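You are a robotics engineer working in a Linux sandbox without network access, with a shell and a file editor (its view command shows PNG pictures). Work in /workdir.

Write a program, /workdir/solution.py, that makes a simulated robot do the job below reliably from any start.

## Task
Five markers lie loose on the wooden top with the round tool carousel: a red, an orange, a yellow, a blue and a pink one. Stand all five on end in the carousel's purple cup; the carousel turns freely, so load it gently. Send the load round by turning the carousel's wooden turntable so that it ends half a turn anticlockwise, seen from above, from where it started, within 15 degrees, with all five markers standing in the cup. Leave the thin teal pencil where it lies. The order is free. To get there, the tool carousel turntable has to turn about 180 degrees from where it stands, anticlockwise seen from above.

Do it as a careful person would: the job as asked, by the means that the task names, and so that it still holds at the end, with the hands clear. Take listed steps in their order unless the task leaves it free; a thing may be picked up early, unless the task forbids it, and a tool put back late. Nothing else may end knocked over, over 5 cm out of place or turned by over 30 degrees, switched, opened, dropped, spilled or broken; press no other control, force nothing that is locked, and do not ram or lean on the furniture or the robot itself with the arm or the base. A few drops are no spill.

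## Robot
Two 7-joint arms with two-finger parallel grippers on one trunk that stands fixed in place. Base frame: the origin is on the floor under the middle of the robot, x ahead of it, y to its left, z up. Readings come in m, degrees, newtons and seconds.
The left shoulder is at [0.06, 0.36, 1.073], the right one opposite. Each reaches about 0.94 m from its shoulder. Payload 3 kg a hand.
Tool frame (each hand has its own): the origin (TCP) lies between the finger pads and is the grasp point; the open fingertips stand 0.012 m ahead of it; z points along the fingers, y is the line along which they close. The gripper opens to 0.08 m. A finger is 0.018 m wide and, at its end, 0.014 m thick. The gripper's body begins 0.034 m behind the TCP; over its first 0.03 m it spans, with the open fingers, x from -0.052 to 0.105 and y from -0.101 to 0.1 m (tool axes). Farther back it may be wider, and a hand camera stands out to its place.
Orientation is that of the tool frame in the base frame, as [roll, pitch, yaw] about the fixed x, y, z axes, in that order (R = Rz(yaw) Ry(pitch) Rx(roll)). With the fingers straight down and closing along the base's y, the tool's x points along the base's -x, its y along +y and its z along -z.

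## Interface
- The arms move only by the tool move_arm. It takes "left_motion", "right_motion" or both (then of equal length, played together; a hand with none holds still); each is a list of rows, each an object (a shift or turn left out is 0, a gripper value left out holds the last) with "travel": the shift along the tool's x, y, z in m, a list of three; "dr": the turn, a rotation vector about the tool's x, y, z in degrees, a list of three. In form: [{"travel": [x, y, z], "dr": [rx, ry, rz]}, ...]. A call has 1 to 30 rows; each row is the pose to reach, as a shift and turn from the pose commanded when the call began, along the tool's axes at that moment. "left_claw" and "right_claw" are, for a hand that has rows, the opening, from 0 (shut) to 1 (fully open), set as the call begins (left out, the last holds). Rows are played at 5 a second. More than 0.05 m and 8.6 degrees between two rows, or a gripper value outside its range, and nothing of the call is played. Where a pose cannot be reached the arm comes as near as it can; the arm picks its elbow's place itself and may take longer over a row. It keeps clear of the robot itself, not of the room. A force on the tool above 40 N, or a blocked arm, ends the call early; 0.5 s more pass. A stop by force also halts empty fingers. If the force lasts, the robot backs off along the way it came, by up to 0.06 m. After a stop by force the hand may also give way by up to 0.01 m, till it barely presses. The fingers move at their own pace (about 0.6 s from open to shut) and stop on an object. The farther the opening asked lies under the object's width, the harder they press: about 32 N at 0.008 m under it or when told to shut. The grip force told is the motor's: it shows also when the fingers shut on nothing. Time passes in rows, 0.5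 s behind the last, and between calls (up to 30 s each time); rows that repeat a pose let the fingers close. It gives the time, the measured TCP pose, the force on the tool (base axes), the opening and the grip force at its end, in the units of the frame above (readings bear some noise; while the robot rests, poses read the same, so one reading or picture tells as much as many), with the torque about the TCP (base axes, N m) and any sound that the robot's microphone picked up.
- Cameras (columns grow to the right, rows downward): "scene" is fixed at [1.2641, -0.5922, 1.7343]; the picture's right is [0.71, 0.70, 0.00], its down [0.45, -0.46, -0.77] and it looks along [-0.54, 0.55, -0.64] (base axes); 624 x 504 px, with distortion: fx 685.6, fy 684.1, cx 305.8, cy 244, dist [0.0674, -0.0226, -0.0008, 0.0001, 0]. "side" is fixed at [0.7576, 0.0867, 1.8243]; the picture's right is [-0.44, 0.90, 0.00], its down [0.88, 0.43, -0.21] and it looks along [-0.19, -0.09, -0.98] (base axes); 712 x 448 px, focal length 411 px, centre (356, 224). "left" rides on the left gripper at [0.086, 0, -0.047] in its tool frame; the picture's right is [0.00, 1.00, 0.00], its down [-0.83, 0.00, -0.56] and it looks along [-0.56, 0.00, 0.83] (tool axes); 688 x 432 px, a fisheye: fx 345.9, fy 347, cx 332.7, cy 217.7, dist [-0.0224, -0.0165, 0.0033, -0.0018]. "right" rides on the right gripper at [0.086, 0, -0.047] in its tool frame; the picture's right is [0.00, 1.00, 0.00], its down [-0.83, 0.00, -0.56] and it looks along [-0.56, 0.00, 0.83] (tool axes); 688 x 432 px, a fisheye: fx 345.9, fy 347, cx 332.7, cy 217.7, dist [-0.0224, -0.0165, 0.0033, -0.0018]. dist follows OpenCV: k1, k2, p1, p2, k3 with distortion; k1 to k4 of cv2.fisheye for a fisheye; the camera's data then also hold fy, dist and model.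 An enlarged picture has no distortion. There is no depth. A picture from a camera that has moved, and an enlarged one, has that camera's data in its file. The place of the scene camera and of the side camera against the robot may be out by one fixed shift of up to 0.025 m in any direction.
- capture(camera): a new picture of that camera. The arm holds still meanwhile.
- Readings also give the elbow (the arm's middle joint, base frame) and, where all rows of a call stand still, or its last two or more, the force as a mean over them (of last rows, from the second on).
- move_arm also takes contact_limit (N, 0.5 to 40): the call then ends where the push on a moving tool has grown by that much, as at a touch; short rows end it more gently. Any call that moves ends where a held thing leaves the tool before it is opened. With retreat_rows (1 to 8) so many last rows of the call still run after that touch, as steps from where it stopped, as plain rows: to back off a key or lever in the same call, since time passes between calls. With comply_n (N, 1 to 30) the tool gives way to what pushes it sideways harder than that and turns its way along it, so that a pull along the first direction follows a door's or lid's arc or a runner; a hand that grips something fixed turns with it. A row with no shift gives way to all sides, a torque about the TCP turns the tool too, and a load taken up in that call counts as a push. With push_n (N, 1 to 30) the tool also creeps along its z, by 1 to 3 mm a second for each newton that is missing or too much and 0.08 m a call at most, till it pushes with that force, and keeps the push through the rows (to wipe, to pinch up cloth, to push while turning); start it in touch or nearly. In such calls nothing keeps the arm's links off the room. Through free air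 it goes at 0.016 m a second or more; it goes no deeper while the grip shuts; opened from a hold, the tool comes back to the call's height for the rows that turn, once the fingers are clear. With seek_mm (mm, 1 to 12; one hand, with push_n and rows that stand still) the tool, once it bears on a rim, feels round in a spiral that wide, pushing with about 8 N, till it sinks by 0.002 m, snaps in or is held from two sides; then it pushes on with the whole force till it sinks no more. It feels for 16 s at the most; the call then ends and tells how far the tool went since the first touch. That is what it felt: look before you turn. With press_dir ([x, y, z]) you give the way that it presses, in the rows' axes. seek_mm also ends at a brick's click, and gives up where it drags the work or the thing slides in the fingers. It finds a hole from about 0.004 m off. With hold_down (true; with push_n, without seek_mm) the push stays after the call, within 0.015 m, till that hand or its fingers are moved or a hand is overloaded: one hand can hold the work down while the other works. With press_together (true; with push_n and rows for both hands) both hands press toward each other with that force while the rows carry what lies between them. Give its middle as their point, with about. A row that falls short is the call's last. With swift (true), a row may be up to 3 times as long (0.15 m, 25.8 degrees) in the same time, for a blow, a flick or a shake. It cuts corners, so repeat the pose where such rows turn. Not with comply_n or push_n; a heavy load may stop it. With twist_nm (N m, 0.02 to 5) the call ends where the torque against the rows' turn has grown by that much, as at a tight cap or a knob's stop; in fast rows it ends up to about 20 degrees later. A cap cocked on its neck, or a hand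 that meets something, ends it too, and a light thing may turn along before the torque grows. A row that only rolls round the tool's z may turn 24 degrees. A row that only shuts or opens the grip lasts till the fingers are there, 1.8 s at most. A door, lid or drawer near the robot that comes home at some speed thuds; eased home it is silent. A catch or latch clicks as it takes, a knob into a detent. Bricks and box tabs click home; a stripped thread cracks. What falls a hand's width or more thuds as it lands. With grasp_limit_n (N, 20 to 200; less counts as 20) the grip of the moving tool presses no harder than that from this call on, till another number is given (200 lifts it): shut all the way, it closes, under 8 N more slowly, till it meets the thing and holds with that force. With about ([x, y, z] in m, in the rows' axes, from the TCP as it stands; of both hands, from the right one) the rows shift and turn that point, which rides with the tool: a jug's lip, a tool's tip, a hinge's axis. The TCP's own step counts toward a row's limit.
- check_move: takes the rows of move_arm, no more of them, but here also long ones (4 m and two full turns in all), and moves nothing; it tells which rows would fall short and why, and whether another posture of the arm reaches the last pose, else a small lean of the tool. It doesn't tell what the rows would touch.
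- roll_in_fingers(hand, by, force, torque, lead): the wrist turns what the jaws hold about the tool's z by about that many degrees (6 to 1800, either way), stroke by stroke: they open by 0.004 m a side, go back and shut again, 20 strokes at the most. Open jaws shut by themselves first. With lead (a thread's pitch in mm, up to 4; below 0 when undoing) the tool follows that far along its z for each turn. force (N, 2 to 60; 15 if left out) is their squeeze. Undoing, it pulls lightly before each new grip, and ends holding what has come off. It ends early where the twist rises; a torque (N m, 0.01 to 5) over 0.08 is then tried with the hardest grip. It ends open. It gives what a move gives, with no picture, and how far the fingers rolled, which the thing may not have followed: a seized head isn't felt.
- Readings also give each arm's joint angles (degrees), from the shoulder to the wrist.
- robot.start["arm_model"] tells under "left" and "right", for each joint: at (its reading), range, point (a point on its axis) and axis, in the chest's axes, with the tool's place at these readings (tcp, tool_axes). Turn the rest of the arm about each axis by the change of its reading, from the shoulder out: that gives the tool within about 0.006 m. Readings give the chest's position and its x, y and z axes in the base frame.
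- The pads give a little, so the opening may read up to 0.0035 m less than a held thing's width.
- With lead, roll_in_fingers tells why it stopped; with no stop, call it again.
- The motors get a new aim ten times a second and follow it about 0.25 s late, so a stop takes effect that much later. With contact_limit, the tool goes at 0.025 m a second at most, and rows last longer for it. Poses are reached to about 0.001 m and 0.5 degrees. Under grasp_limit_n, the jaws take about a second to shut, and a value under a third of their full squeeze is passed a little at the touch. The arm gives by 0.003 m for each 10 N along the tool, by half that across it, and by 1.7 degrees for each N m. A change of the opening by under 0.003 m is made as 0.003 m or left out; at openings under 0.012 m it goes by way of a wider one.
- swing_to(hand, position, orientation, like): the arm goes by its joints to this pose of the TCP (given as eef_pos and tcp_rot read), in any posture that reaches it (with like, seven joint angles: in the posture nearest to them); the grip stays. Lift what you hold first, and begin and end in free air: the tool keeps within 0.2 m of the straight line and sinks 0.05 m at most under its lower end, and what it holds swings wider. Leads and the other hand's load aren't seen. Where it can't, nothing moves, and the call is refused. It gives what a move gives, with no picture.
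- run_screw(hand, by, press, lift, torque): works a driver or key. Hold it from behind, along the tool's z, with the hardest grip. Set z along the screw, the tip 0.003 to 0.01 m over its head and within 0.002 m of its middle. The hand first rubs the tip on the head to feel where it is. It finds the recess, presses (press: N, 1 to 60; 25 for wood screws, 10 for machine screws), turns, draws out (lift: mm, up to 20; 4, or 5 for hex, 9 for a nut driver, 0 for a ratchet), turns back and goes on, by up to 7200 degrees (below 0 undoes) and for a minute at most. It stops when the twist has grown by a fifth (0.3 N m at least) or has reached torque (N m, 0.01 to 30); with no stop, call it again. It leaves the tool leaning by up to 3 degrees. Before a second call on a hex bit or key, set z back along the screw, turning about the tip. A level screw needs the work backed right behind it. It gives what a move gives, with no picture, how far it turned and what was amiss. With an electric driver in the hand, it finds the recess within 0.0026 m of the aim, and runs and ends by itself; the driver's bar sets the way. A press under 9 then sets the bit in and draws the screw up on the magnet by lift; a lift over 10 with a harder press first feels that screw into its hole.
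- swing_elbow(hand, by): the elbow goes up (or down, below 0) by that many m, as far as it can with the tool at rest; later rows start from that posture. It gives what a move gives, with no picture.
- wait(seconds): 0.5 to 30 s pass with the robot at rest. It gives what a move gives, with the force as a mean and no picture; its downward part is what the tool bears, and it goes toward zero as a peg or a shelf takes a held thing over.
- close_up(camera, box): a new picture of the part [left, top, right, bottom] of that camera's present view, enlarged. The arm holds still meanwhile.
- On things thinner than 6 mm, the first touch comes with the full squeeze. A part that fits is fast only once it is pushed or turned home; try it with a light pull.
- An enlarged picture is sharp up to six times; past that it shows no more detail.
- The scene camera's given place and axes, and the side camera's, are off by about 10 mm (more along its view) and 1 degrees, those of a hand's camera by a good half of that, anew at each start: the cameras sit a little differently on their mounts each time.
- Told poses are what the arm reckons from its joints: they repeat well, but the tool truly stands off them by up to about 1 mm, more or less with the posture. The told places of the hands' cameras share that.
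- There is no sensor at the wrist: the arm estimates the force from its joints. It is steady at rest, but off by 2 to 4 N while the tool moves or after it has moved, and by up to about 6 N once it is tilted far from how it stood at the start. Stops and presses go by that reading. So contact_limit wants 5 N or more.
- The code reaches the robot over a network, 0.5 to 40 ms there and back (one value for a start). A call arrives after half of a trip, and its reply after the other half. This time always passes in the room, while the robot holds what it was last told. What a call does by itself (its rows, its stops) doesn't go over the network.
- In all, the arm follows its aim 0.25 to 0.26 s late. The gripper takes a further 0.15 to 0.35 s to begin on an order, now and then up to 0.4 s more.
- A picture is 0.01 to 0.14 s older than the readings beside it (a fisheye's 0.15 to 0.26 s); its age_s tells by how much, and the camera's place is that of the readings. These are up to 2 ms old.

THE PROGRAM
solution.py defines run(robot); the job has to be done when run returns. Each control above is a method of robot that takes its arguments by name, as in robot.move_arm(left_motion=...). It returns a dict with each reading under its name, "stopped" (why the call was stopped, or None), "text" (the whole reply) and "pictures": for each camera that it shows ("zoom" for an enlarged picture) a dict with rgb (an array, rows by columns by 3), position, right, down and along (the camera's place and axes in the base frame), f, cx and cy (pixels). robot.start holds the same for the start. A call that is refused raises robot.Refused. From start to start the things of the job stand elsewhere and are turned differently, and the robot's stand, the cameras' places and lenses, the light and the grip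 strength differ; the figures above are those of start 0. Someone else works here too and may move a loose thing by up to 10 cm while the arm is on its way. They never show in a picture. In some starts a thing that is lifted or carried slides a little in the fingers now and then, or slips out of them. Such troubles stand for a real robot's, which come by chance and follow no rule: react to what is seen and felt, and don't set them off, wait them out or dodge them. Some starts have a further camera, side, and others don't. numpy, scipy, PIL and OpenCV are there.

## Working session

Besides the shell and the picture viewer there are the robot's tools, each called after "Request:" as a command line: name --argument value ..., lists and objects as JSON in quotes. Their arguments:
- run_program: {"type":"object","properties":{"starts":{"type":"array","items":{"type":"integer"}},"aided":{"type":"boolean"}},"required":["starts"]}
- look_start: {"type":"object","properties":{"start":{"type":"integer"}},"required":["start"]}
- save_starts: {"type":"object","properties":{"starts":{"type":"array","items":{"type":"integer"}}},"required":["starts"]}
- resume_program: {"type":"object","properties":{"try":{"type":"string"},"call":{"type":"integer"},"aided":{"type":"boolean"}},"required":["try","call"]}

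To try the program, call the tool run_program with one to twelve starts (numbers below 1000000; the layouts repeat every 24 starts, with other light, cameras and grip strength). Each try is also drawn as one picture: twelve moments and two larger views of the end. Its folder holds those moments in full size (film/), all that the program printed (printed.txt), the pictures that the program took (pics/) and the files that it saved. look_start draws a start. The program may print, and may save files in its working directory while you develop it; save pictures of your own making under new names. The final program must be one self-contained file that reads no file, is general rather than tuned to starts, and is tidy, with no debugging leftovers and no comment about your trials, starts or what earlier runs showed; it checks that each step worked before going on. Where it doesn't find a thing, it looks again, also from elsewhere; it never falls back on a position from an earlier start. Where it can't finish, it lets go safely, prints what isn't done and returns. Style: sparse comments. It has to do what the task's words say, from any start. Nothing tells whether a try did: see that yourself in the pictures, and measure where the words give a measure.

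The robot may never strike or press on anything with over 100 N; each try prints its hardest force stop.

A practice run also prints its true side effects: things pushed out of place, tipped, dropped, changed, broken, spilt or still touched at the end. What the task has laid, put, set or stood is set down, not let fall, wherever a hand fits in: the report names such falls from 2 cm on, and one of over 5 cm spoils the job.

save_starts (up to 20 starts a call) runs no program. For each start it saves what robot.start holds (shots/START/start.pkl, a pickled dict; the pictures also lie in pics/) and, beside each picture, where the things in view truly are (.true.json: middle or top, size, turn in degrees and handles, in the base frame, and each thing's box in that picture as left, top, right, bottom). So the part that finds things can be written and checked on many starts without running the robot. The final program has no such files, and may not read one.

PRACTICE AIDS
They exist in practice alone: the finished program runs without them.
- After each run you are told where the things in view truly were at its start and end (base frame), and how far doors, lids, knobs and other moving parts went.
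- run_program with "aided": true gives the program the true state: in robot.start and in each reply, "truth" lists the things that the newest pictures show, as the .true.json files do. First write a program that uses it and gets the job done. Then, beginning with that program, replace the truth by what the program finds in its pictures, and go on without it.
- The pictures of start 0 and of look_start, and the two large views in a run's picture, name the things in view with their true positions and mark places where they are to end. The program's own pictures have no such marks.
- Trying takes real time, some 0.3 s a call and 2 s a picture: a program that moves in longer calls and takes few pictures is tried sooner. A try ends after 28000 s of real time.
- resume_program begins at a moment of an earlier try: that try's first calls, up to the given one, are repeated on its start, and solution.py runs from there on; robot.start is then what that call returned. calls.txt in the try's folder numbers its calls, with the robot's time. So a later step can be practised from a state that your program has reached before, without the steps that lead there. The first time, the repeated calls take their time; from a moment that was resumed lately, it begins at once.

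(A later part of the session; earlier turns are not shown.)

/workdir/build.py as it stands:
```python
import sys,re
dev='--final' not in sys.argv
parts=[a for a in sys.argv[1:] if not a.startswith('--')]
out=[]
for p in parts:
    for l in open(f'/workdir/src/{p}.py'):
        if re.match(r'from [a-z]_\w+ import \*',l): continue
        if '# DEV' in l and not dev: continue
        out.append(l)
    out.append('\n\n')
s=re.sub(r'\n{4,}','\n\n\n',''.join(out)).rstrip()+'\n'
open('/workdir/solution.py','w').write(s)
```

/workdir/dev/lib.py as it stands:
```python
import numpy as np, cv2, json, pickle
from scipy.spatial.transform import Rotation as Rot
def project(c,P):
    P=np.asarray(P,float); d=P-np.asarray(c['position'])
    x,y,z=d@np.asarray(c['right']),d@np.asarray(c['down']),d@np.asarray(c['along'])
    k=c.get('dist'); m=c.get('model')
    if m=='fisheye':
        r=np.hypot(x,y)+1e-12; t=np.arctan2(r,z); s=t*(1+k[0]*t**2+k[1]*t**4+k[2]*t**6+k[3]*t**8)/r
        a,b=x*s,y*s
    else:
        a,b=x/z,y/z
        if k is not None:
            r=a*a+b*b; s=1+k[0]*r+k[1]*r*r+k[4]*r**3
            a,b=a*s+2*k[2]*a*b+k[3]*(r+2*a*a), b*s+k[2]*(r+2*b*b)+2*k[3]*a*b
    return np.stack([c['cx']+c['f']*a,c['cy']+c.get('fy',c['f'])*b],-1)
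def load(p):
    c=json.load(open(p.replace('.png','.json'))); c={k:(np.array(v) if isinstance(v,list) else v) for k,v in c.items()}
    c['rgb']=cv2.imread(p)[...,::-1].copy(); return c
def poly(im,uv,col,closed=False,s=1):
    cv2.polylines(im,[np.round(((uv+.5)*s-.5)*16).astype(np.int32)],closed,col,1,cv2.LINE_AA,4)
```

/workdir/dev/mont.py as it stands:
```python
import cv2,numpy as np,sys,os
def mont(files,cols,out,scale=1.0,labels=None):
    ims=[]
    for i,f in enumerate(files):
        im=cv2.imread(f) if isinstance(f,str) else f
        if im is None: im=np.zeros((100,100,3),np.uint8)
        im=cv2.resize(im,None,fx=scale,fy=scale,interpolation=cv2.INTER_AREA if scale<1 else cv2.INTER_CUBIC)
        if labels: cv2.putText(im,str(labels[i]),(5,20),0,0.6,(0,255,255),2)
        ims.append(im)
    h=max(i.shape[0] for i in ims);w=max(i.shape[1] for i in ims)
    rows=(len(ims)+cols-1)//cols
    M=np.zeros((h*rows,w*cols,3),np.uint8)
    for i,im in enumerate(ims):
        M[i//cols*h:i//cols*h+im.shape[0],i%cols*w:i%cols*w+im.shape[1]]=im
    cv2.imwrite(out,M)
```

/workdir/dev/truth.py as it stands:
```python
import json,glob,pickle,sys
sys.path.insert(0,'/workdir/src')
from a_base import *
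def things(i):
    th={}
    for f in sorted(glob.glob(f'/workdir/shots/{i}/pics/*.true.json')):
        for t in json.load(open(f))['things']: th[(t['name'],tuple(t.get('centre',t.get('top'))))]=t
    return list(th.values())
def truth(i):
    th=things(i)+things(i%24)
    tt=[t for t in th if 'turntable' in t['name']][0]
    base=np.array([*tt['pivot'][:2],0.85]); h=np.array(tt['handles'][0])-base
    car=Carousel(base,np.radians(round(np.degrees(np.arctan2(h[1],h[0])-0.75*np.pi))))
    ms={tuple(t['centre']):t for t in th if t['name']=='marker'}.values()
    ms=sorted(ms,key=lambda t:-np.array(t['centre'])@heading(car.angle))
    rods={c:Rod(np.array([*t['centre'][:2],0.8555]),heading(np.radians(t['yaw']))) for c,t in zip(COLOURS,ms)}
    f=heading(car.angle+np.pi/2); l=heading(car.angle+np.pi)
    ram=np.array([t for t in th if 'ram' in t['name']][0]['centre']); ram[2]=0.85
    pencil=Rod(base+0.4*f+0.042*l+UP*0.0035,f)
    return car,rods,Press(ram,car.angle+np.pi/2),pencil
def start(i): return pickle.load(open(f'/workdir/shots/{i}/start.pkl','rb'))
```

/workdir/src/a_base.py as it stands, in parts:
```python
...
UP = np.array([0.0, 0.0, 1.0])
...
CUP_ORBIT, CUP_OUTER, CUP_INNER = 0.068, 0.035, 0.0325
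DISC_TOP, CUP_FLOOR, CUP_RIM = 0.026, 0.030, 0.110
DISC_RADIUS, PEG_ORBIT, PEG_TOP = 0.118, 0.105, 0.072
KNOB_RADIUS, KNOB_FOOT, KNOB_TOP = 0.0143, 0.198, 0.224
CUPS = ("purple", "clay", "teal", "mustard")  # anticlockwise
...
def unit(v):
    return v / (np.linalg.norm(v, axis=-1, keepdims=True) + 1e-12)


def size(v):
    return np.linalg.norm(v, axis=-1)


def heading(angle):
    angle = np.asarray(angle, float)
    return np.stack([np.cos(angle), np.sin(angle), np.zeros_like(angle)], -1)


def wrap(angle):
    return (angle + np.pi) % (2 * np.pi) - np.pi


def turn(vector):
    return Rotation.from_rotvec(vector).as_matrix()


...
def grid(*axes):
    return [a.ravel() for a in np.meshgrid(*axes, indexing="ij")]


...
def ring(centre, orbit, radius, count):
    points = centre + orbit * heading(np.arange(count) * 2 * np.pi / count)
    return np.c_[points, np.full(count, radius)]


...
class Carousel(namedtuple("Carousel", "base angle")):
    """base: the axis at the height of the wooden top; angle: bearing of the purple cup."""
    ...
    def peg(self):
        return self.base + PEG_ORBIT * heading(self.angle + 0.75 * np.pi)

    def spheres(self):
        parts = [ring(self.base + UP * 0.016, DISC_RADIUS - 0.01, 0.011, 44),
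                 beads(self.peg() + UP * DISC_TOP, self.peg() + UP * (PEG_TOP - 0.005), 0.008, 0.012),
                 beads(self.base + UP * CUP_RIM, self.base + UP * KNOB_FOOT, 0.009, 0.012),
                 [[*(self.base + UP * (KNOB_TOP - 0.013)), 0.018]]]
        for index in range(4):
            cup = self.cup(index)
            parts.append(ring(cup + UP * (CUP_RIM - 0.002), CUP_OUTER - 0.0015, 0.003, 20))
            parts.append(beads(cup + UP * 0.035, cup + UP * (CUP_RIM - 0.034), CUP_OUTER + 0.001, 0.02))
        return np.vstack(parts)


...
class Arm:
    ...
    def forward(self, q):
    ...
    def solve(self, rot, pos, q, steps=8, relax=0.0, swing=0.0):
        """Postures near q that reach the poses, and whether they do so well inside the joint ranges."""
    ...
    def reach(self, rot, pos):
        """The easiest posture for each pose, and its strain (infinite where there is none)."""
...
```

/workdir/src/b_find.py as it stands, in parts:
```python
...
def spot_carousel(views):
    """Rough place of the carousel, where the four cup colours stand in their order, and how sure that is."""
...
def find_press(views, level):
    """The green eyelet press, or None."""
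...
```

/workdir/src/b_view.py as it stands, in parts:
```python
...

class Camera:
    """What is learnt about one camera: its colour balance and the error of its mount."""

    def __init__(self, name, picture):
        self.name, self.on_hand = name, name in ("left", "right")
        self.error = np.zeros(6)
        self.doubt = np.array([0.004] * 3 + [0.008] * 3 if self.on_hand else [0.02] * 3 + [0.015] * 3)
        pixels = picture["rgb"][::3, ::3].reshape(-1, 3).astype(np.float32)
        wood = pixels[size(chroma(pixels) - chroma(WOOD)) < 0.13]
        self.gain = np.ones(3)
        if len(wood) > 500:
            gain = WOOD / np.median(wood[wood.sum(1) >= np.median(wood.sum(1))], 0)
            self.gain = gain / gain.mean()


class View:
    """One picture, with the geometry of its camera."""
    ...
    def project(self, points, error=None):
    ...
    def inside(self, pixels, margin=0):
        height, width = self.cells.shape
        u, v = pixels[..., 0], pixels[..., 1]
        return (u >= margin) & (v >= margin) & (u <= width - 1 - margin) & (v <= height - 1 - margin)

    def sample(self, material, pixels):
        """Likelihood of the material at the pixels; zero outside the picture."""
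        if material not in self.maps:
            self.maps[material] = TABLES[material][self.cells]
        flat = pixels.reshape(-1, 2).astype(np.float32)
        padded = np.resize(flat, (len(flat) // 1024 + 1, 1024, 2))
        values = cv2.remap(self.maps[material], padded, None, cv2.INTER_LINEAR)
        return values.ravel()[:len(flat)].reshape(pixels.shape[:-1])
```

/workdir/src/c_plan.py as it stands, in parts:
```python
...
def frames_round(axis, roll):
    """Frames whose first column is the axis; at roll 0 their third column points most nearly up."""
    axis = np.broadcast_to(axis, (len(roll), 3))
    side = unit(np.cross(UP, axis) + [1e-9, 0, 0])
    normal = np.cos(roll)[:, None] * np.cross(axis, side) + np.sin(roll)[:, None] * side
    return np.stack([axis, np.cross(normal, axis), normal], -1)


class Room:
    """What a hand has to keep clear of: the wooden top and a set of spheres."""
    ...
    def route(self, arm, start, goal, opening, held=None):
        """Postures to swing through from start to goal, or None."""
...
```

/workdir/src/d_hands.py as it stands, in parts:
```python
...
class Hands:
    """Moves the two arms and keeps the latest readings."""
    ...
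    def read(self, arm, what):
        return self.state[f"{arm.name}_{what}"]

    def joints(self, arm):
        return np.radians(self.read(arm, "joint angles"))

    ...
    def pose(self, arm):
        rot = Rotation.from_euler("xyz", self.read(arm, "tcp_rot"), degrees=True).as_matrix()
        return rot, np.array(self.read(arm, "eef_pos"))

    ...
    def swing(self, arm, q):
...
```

View /workdir/dev/m0.png

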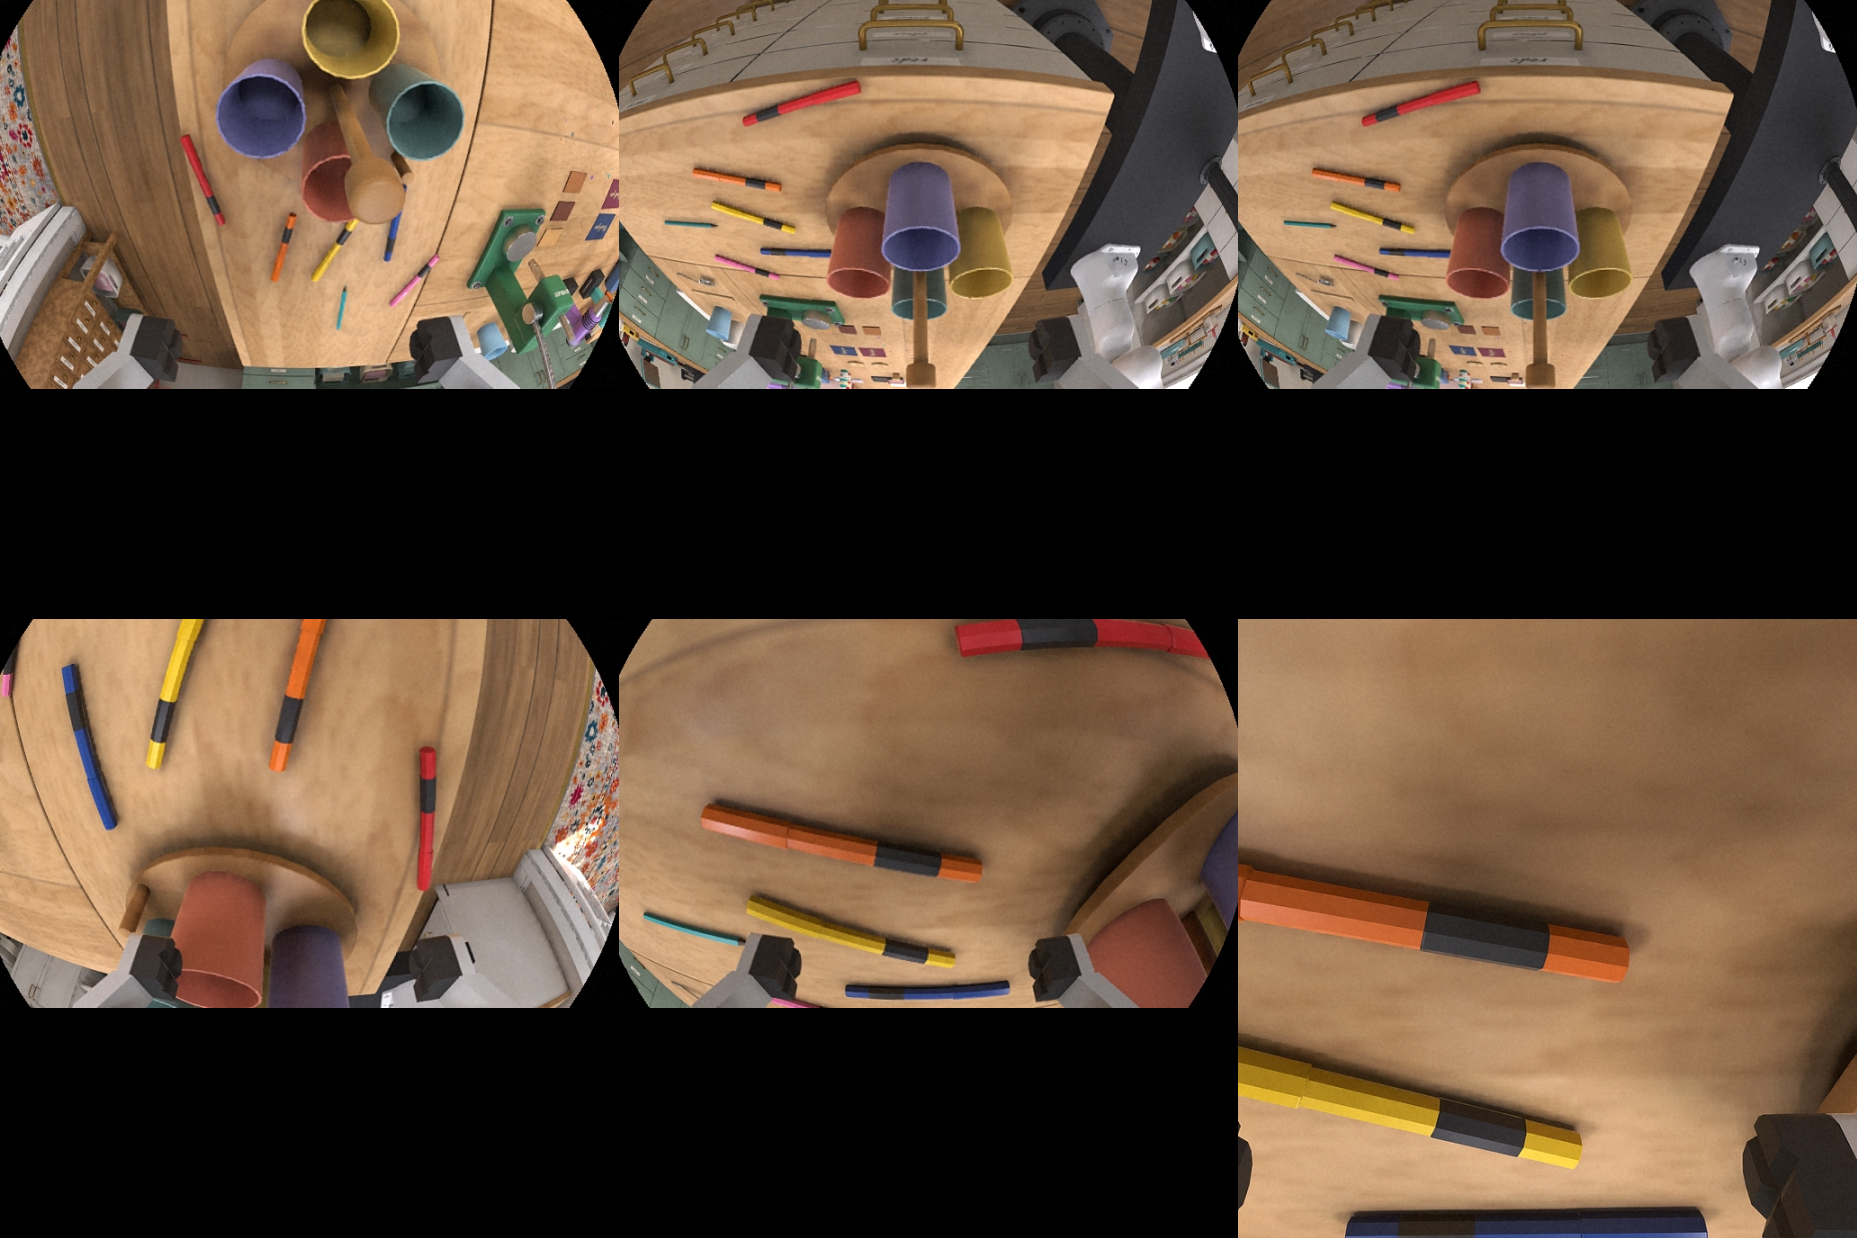

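```bash
cd /workdir && export OMP_NUM_THREADS=1 OPENBLAS_NUM_THREADS=1 && python3 - <<'EOF'
import re
p='src/a_base.py'; s=open(p).read()
s=s.replace('''    def spheres(self):
        parts = [ring(self.base + UP * 0.016''','''    def hides(self, points, eye):
        """Whether a cup, the post, its knob or the peg stands between each point and the eye."""
        walls = [(self.cup(i), CUP_OUTER, DISC_TOP, CUP_RIM) for i in range(4)]
        walls += [(self.base, 0.009, DISC_TOP, KNOB_FOOT), (self.base, KNOB_RADIUS + 0.001, KNOB_FOOT, KNOB_TOP),
                  (self.peg(), 0.008, DISC_TOP, PEG_TOP)]
        x, y, z = np.moveaxis(points - self.base, -1, 0)
        dx, dy, dz = np.moveaxis(eye - points, -1, 0)
        run = dx * dx + dy * dy + 1e-12
        hidden = np.zeros(x.shape, bool)
        for centre, radius, low, high in walls:
            u, v = x - (centre - self.base)[0], y - (centre - self.base)[1]
            nearest = -(u * dx + v * dy) / run
            square = nearest ** 2 - (u * u + v * v - radius ** 2) / run
            for t in nearest + np.multiply.outer([-1, 1], np.sqrt(np.abs(square))):
                hidden |= (square > 0) & (t > 0) & (np.abs(z + t * dz - (low + high) / 2) < (high - low) / 2)
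        return hidden

    def spheres(self):
        parts = [ring(self.base + UP * 0.016''')
open(p,'w').write(s)
p='src/b_view.py'; s=open(p).read()
s=s.replace('''        flat = pixels.reshape(-1, 2).astype(np.float32)
        padded = np.resize(flat, (len(flat) // 1024 + 1, 1024, 2))
        values = cv2.remap(self.maps[material], padded, None, cv2.INTER_LINEAR)
        return values.ravel()[:len(flat)].reshape(pixels.shape[:-1])
''','''        return lookup(self.maps[material], pixels)
''')
s=s.replace('''class Camera:''','''def lookup(image, pixels):
    flat = pixels.reshape(-1, 2).astype(np.float32)
    padded = np.resize(flat, (len(flat) // 1024 + 1, 1024, 2))
    values = cv2.remap(image, padded, None, cv2.INTER_LINEAR).reshape(padded.size // 2, -1)
    return values[:len(flat)].reshape(pixels.shape[:-1] + image.shape[2:])


class Camera:''')
open(p,'w').write(s)
EOF
cat >> src/b_find.py <<'EOF'


def cup_outline(view, carousel, index):
    """Unhidden points on the outline of one cup, with their pixels and outward normals in the picture."""
    cup, eye = carousel.cup(index), view.eye
    toward = (eye - cup)[:2]
    bearing, half = np.arctan2(toward[1], toward[0]), np.arccos(min(1, CUP_OUTER / size(toward)))
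    angle = np.linspace(-np.pi, np.pi, 44, endpoint=False)
    height = np.where(np.abs(angle) < half, DISC_TOP, CUP_RIM)
    along = heading(bearing + angle + np.pi / 2)
    if half > 0.6:
        side, rise = grid([-half, half], np.linspace(DISC_TOP + 0.008, CUP_RIM - 0.008, 8))
        angle, height, along = np.r_[angle, side], np.r_[height, rise], np.vstack([along, np.tile(UP, (16, 1))])
    points = cup + CUP_OUTER * heading(bearing + angle) + UP * height[:, None]
    out = unit(np.cross(along, points - eye))
    out *= np.sign((out * (points - cup - UP * 0.068)).sum(1, keepdims=True))
    pixels = view.project(points)
    normals = unit(view.project(points + 1e-3 * along) - pixels)[:, ::-1] * [1, -1]
    normals *= np.sign((normals * (view.project(points + 1e-3 * out) - pixels)).sum(1, keepdims=True))
    keep = view.inside(pixels, 8) & ~carousel.hides(points + 0.002 * out, eye)
    return points[keep], pixels[keep], normals[keep]


def outline_match(view, outlines, shifts, depth):
    """How well the cups' colours end at their outlines, for each shift of those in the picture."""
    total = 0.0
    for cup, (_, pixels, normals) in zip(CUPS, outlines):
        moved = pixels + shifts[:, None]
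        for step in (depth * normals, 2.5 * depth * normals):
            total = total + (view.sample(cup, moved - step) - view.sample(cup, moved + step)).sum(1)
    return total / 2


def cup_edges(view, carousel, doubt):
    """Points of the cups' outlines, where they truly show in the picture, and the normals there."""
    outlines = [cup_outline(view, carousel, index) for index in range(4)]
    scale = view.picture["f"] / size(view.eye - carousel.base - UP * CUP_RIM)
    shifts = np.stack(grid(*[np.linspace(-1, 1, 21) * doubt * scale] * 2), -1)
    match = outline_match(view, outlines, shifts, max(1.5, doubt * scale / 10))
    shift = shifts[match.argmax()]
    count = int(2 + 0.12 * doubt * scale)
    steps = np.arange(-count - 3, count + 4)
    found = []
    for cup, (points, pixels, normals) in zip(CUPS, outlines):
        line = (pixels + shift)[:, None] + steps[:, None] * normals[:, None]
        colour, rgb = view.sample(cup, line), lookup(view.rgb, line)
        contrast = size(np.sqrt(rgb[:, 2:]) - np.sqrt(rgb[:, :-2]))
        fall = colour[:, :-6] - colour[:, 6:]
        row, peak = np.arange(len(line)), (contrast[:, 2:-2] * fall).argmax(1)
        before, at, after = (contrast[row, peak + k] for k in (1, 2, 3))
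        fine = np.clip((after - before) / np.maximum(2 * (2 * at - before - after), 1e-6), -1, 1)
        edge = line[row, peak + 3] + fine[:, None] * normals
        found.append(np.c_[points, edge, normals][fall[row, peak] > 0.3])
    found = np.vstack(found) if match.max() > 15 else np.zeros((0, 7))
    return found[:, :3], found[:, 3:5], found[:, 5:]


def adjust(views, carousel, doubts):
    """Fits the carousel's pose and the mounts of the cameras together to the cups' outlines."""
    cameras = list(dict.fromkeys(view.camera for view in views))
    prior = np.concatenate([[0.1, 0.1, 0.1, 1.0]] + [camera.doubt for camera in cameras]) ** -2.0
    for doubt in doubts:
        edges = [cup_edges(view, carousel, doubt) for view in views]
        local = [(points - carousel.base) @ turn(UP * carousel.angle) for points, _, _ in edges]
        state = np.concatenate([carousel.base, [carousel.angle]] + [camera.error for camera in cameras])
        for tolerance in (30, 10, 4, 2, 1.2, 1.2):
            normal, pull = np.diag(prior), prior * np.r_[np.zeros(4), state[4:]]
            for view, points, (_, pixels, normals) in zip(views, local, edges):
                own = np.r_[0:4, 4 + 6 * cameras.index(view.camera) + np.arange(6)]
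                miss = np.array([((view.project(p[:3] + points @ turn(UP * p[3]).T, p[4:]) - pixels) * normals).sum(1)
                                 for p in state[own] + 1e-5 * np.eye(11, 10, -1)])
                slope = (miss[1:] - miss[0]) / 1e-5
                weighted = slope / (1 + (miss[0] / tolerance) ** 2) ** 2 / 2.0 ** 2
                normal[np.ix_(own, own)] += weighted @ slope.T
                pull[own] += weighted @ miss[0]
                view.dev = (len(miss[0]), np.median(np.abs(miss[0])) if len(miss[0]) else 0, np.median(miss[0]) if len(miss[0]) else 0)  # DEV
            state = state - np.linalg.solve(normal, pull)
        carousel = Carousel(state[:3], state[3])
        for camera, error in zip(cameras, state[4:].reshape(-1, 6)):
            camera.error = error
    adjust.sd = np.sqrt(np.diag(np.linalg.inv(normal)))  # DEV
    return carousel
EOF
cat > dev/t_ba0.py <<'EOF'
from truth import *
from b_find import *
from lib import load,poly
from mont import mont
import time
np.set_printoptions(suppress=True,precision=1,linewidth=160)
d='/workdir/runs/003_start0/pics/'
car=truth(0)[0]
cams={n:Camera(n,load(d+f'000_{n}.png')) for n in ('scene','side','left','right')}
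vs=[View(cams[f.split('_')[1]],load(d+f+'.png')) for f in ('000_scene','000_side','000_left','000_right','007_right','010_right','015_right')]
c,s=spot_carousel(vs); print((c.base-car.base)*1000,s)
t=time.time()
for dd in (0.045,0.02,0.008,0.003,0.002):
    c=adjust(vs,c,[dd]); print(dd,(c.base-car.base)*1000,np.degrees(wrap(c.angle-car.angle)),[np.array(v.dev) for v in vs],time.time()-t)
for k in cams.values(): print(k.name,k.error[:3]*1000,np.degrees(k.error[3:]))
print(adjust.sd*1000)
ims=[]
for v in vs:
    im=v.picture['rgb'][...,::-1].copy(); S=3
    uv=v.project(c.base+UP*0.08); h=int(v.picture['f']*0.14/size(v.eye-c.base-UP*.1))
    S=230/h
    A=np.array([[S,0,230-S*uv[0]],[0,S,230-S*uv[1]]]); im=cv2.warpAffine(im,A,(460,460),flags=cv2.INTER_CUBIC)
    P,e,n=cup_edges(v,c,0.002)
    for q in v.project(P): cv2.circle(im,tuple(np.rint(A@[*q,1]).astype(int)),1,(0,255,0),-1)
    for q in e: cv2.circle(im,tuple(np.rint(A@[*q,1]).astype(int)),1,(0,0,255),-1)
    ims.append(im)
mont(ims,4,'m0.png')
EOF
cd dev && python3 t_ba0.py
```

```text
[-2.5  3.5 30. ] 0.6157869639566337
0.045 [0.6 2.1 2. ] -0.47364737312569327 [array([175. ,   0.6,   0. ]), array([218. ,   0.6,   0.3]), array([122. ,   0.7,   0.1]), array([111. ,   0.9,   0.8]), array([111. ,   1.6,   1. ]), array([162. ,   0.5,   0.1]), array([48. ,  0.9,  0.7])] 0.13485097885131836
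0.02 [ 0.7  2.4 -0.1] -0.21828178237623247 [array([174. ,   0.7,   0.2]), array([225. ,   0.8,   0.6]), array([146. ,   0.7,  -0. ]), array([135. ,   0.9,   0.5]), array([153. ,   0.9,   0.4]), array([184. ,   0.5,  -0.1]), array([63. ,  0.7,  0.5])] 0.264404296875
0.008 [0.7 2.2 0.3] -0.17546309012194616 [array([176. ,   0.7,   0.1]), array([223. ,   0.7,   0.5]), array([145. ,   0.6,   0. ]), array([135. ,   0.9,   0.6]), array([159. ,   1. ,   0.4]), array([184. ,   0.5,  -0.1]), array([64. ,  0.7,  0.4])] 0.37056660652160645
0.003 [ 0.8  2.3 -0.2] -0.13753701076197705 [array([175. ,   0.6,   0.2]), array([222. ,   0.7,   0.5]), array([146. ,   0.6,   0. ]), array([132. ,   0.9,   0.6]), array([159. ,   0.8,   0.3]), array([185. ,   0.5,  -0.2]), array([62. ,  0.7,  0.4])] 0.4475405216217041
0.002 [ 0.8  2.3 -0.2] -0.1381867303561089 [array([175. ,   0.7,   0.2]), array([220. ,   0.7,   0.5]), array([146. ,   0.6,   0. ]), array([132. ,   0.9,   0.5]), array([159. ,   0.8,   0.3]), array([185. ,   0.5,  -0.2]), array([62. ,  0.7,  0.4])] 0.5268540382385254
scene [ -3.5  11.1 -17.7] [-0.3 -0.  -0.2]
side [-11.    1.9 -11.4] [ 0.1 -0.1  0.3]
left [ 6.6  1.3 -3.6] [ 0.1  0.3 -0.3]
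right [ 0.2 -7.8  4.6] [-0.3  0.5  0.2]
[ 0.3  0.3  2.3  3.3 11.8 11.8  6.3  9.3  9.4  7.7  9.7  9.8  5.9 10.4 10.3  8.4  2.   2.3  2.5  5.7  5.7  5.2  0.8  1.3  1.9  2.5  2.6  2.1]
```

View /workdir/dev/m0.png

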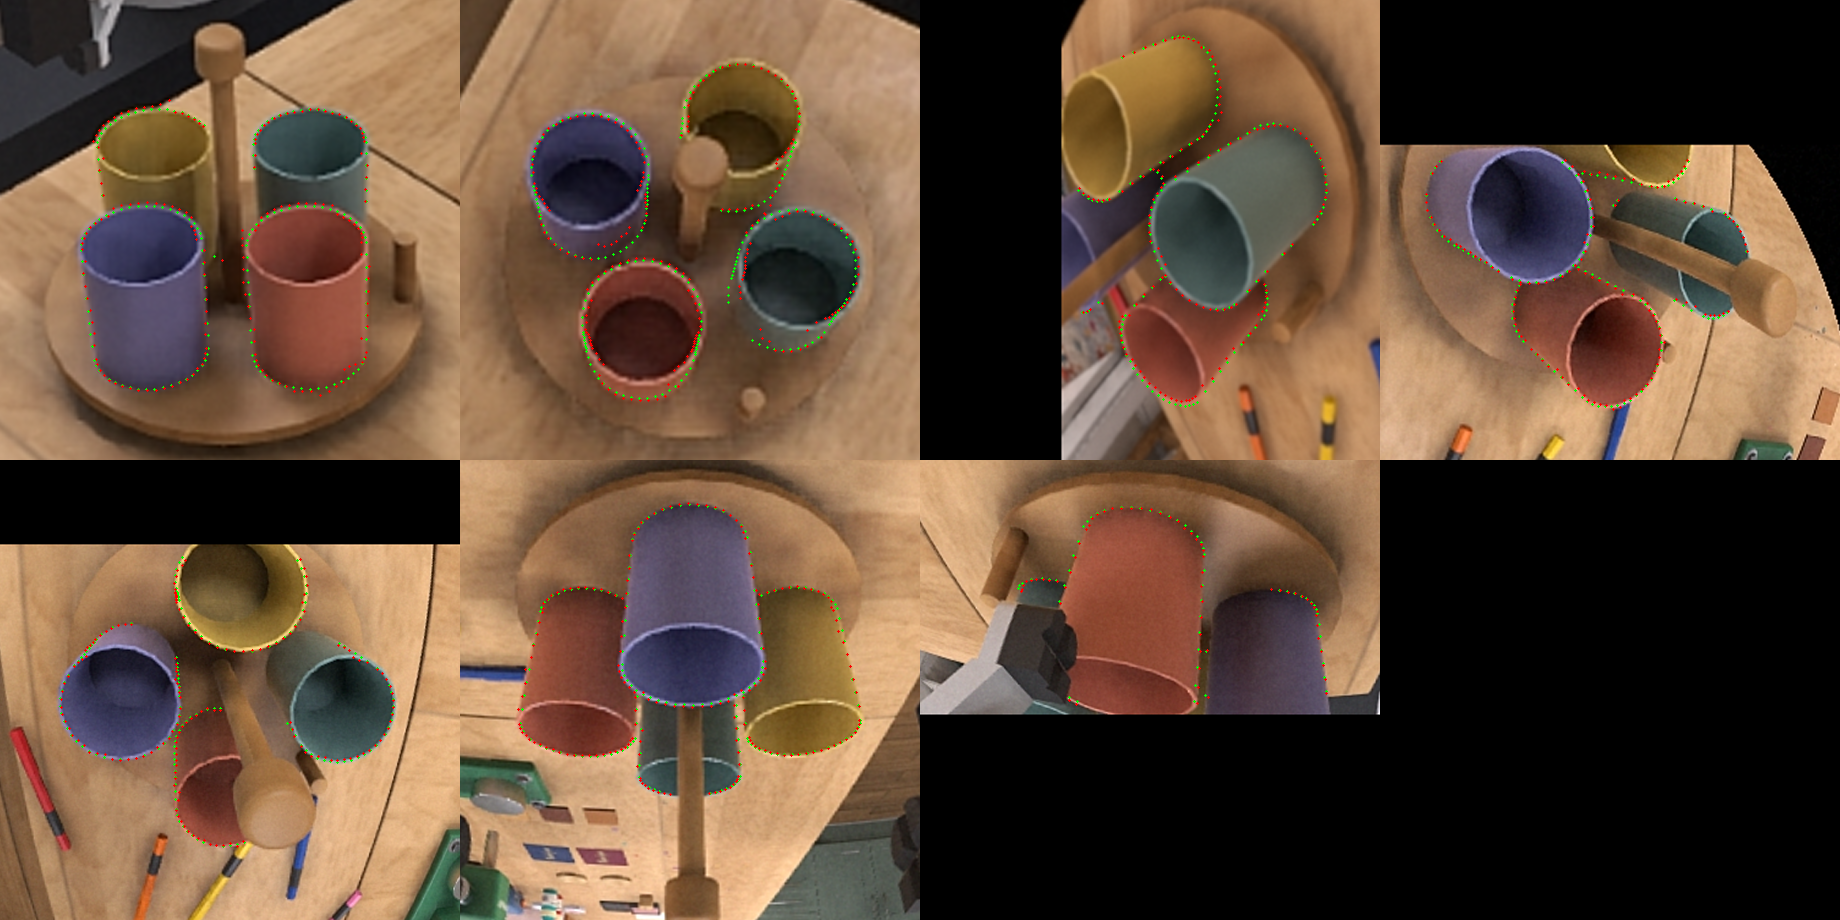

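```bash
cd /workdir && export OMP_NUM_THREADS=1 OPENBLAS_NUM_THREADS=1 && cat >> src/c_plan.py <<'EOF'


def find_looks(room, arm, mount, target, offsets, opening, held=None):
    """Postures that have the hand's camera at target + offset, facing the target: postures, offsets, costs."""
    index, roll = grid(np.arange(len(offsets)), np.radians(range(0, 360, 30)))
    rot = frames_round(-unit(offsets[index]), roll) @ mount[0].T
    pos = target + offsets[index] - rot @ mount[1]
    keep = np.nonzero((rot[:, 2, 2] < -0.25) & (size(pos - 0.21 * rot[..., 2] - arm.shoulder) < 0.79))[0]
    if not len(keep):
        return np.zeros((0, 7)), offsets[:0], np.zeros(0)
    q, strain = arm.reach(rot[keep], pos[keep])
    gap = room.gap(arm, q, opening, held)
    good = np.isfinite(strain) & (gap > 0.02)
    return q[good], offsets[index[keep[good]]], (strain + 20 * np.maximum(0, 0.04 - gap))[good]


def dome(distances, elevations):
    distance, elevation, bearing = grid(distances, np.radians(elevations), np.radians(range(0, 360, 30)))
    return distance[:, None] * (heading(bearing) * np.cos(elevation)[:, None] + UP * np.sin(elevation)[:, None])
EOF
cat > src/x_looks.py <<'EOF'
from d_hands import *  # DEV
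import time,pickle
def run(robot):
    H=Hands(robot); st=robot.start
    cams={n:Camera(n,p) for n,p in st['pictures'].items()}
    views=[View(cams[n],p) for n,p in st['pictures'].items()]
    mounts={}
    for a in H.arms:
        R,P=H.pose(a); p=st['pictures'][a.name]
        mounts[a.name]=(R.T@np.stack([p['along'],p['right'],p['down']],1),(p['position']-P)@R)
    def cap(n):
        time.sleep(0.3)
        return View(cams[n],robot.capture(camera=n)['pictures'][n])
    posts={}
    for a in H.arms:
        H.shift(a,np.array([-0.06,0,0.1]))
    for a in H.arms:
        T=np.array([0.64,0,0.88]); E=np.array([0.38,0.42*np.sign(a.shoulder[1]),1.36])
        q,_,cost=find_looks(Room(0.85,np.array([[9,9,9,0.]])),a,mounts[a.name],T,(E-T)[None],0.08)
        posts[a.name]=q[np.argmin(cost+0.3*size(q-H.joints(a)))]
        print(np.degrees(posts[a.name]).round(),a.forward(posts[a.name][None])[1])
        H.swing(a,posts[a.name])
    views+=[cap(n) for n in cams]
    car,s=spot_carousel(views)
    car=adjust(views,car,[0.045,0.02,0.008]); print(car,s)
    press=find_press(views,car.base[2]); print(press)
    for a,o in (H.arms,H.arms[::-1]):
        room=Room(car.base[2],np.vstack([car.spheres(),press.spheres()+[0,0,0,0.03],o.spheres(H.joints(o)[None])[0],[[*(H.pose(o)[1]-0.07*H.pose(o)[0][:,2]),0.14]]]))
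        t=time.time()
        q,off,cost=find_looks(room,a,mounts[a.name],car.base+UP*0.07,dome([0.27,0.36],[38,55,72,86]),0.08)
        rots=a.forward(q)[0]; print(len(q),time.time()-t)
        had=[v.axes@np.eye(3)[:,[2,0,1]]@mounts[a.name][0].T for v in views if v.camera.name==a.name][-1:]
        for k in range(4):
            allr=np.concatenate([np.broadcast_to(had,(len(q),len(had),3,3)),rots[:,None]],1)
            dev=allr-allr.mean(1,keepdims=True)
            info=np.einsum('nkji,nkjl->nil',dev,dev)+0.02*np.eye(3)
            gain=np.log(np.linalg.det(info))
            val=gain-0.8*cost-0.25*size(q-H.joints(a))-4*size(off)
            for i in np.argsort(-val)[:6]:
                path=room.route(a,H.joints(a),q[i],0.08)
                if path and all(H.swing(a,p) for p in path): break
            print('look',off[i].round(2),np.degrees(q[i]).round(),np.linalg.eigvalsh(info[i]).round(2),len(path))
            views.append(cap(a.name)); had.append(rots[i])
            u,v=views[-1].project(car.base+UP*0.07); h=int(345*0.125/size(off[i]))
            robot.close_up(camera=a.name,box=[int(u-h),int(v-h),int(u+h),int(v+h)])
        for p in room.route(a,H.joints(a),posts[a.name],0.08): H.swing(a,p)
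    car=adjust(views,car,[0.012,0.004,0.002]); print(car)
    for k in cams.values(): print(k.name,(k.error[:3]*1000).round(1),np.degrees(k.error[3:]).round(2))
    print((adjust.sd*1000).round(1))
EOF
python3 build.py a_base b_view b_find c_plan d_hands x_looks
```

```text
(no output)
```

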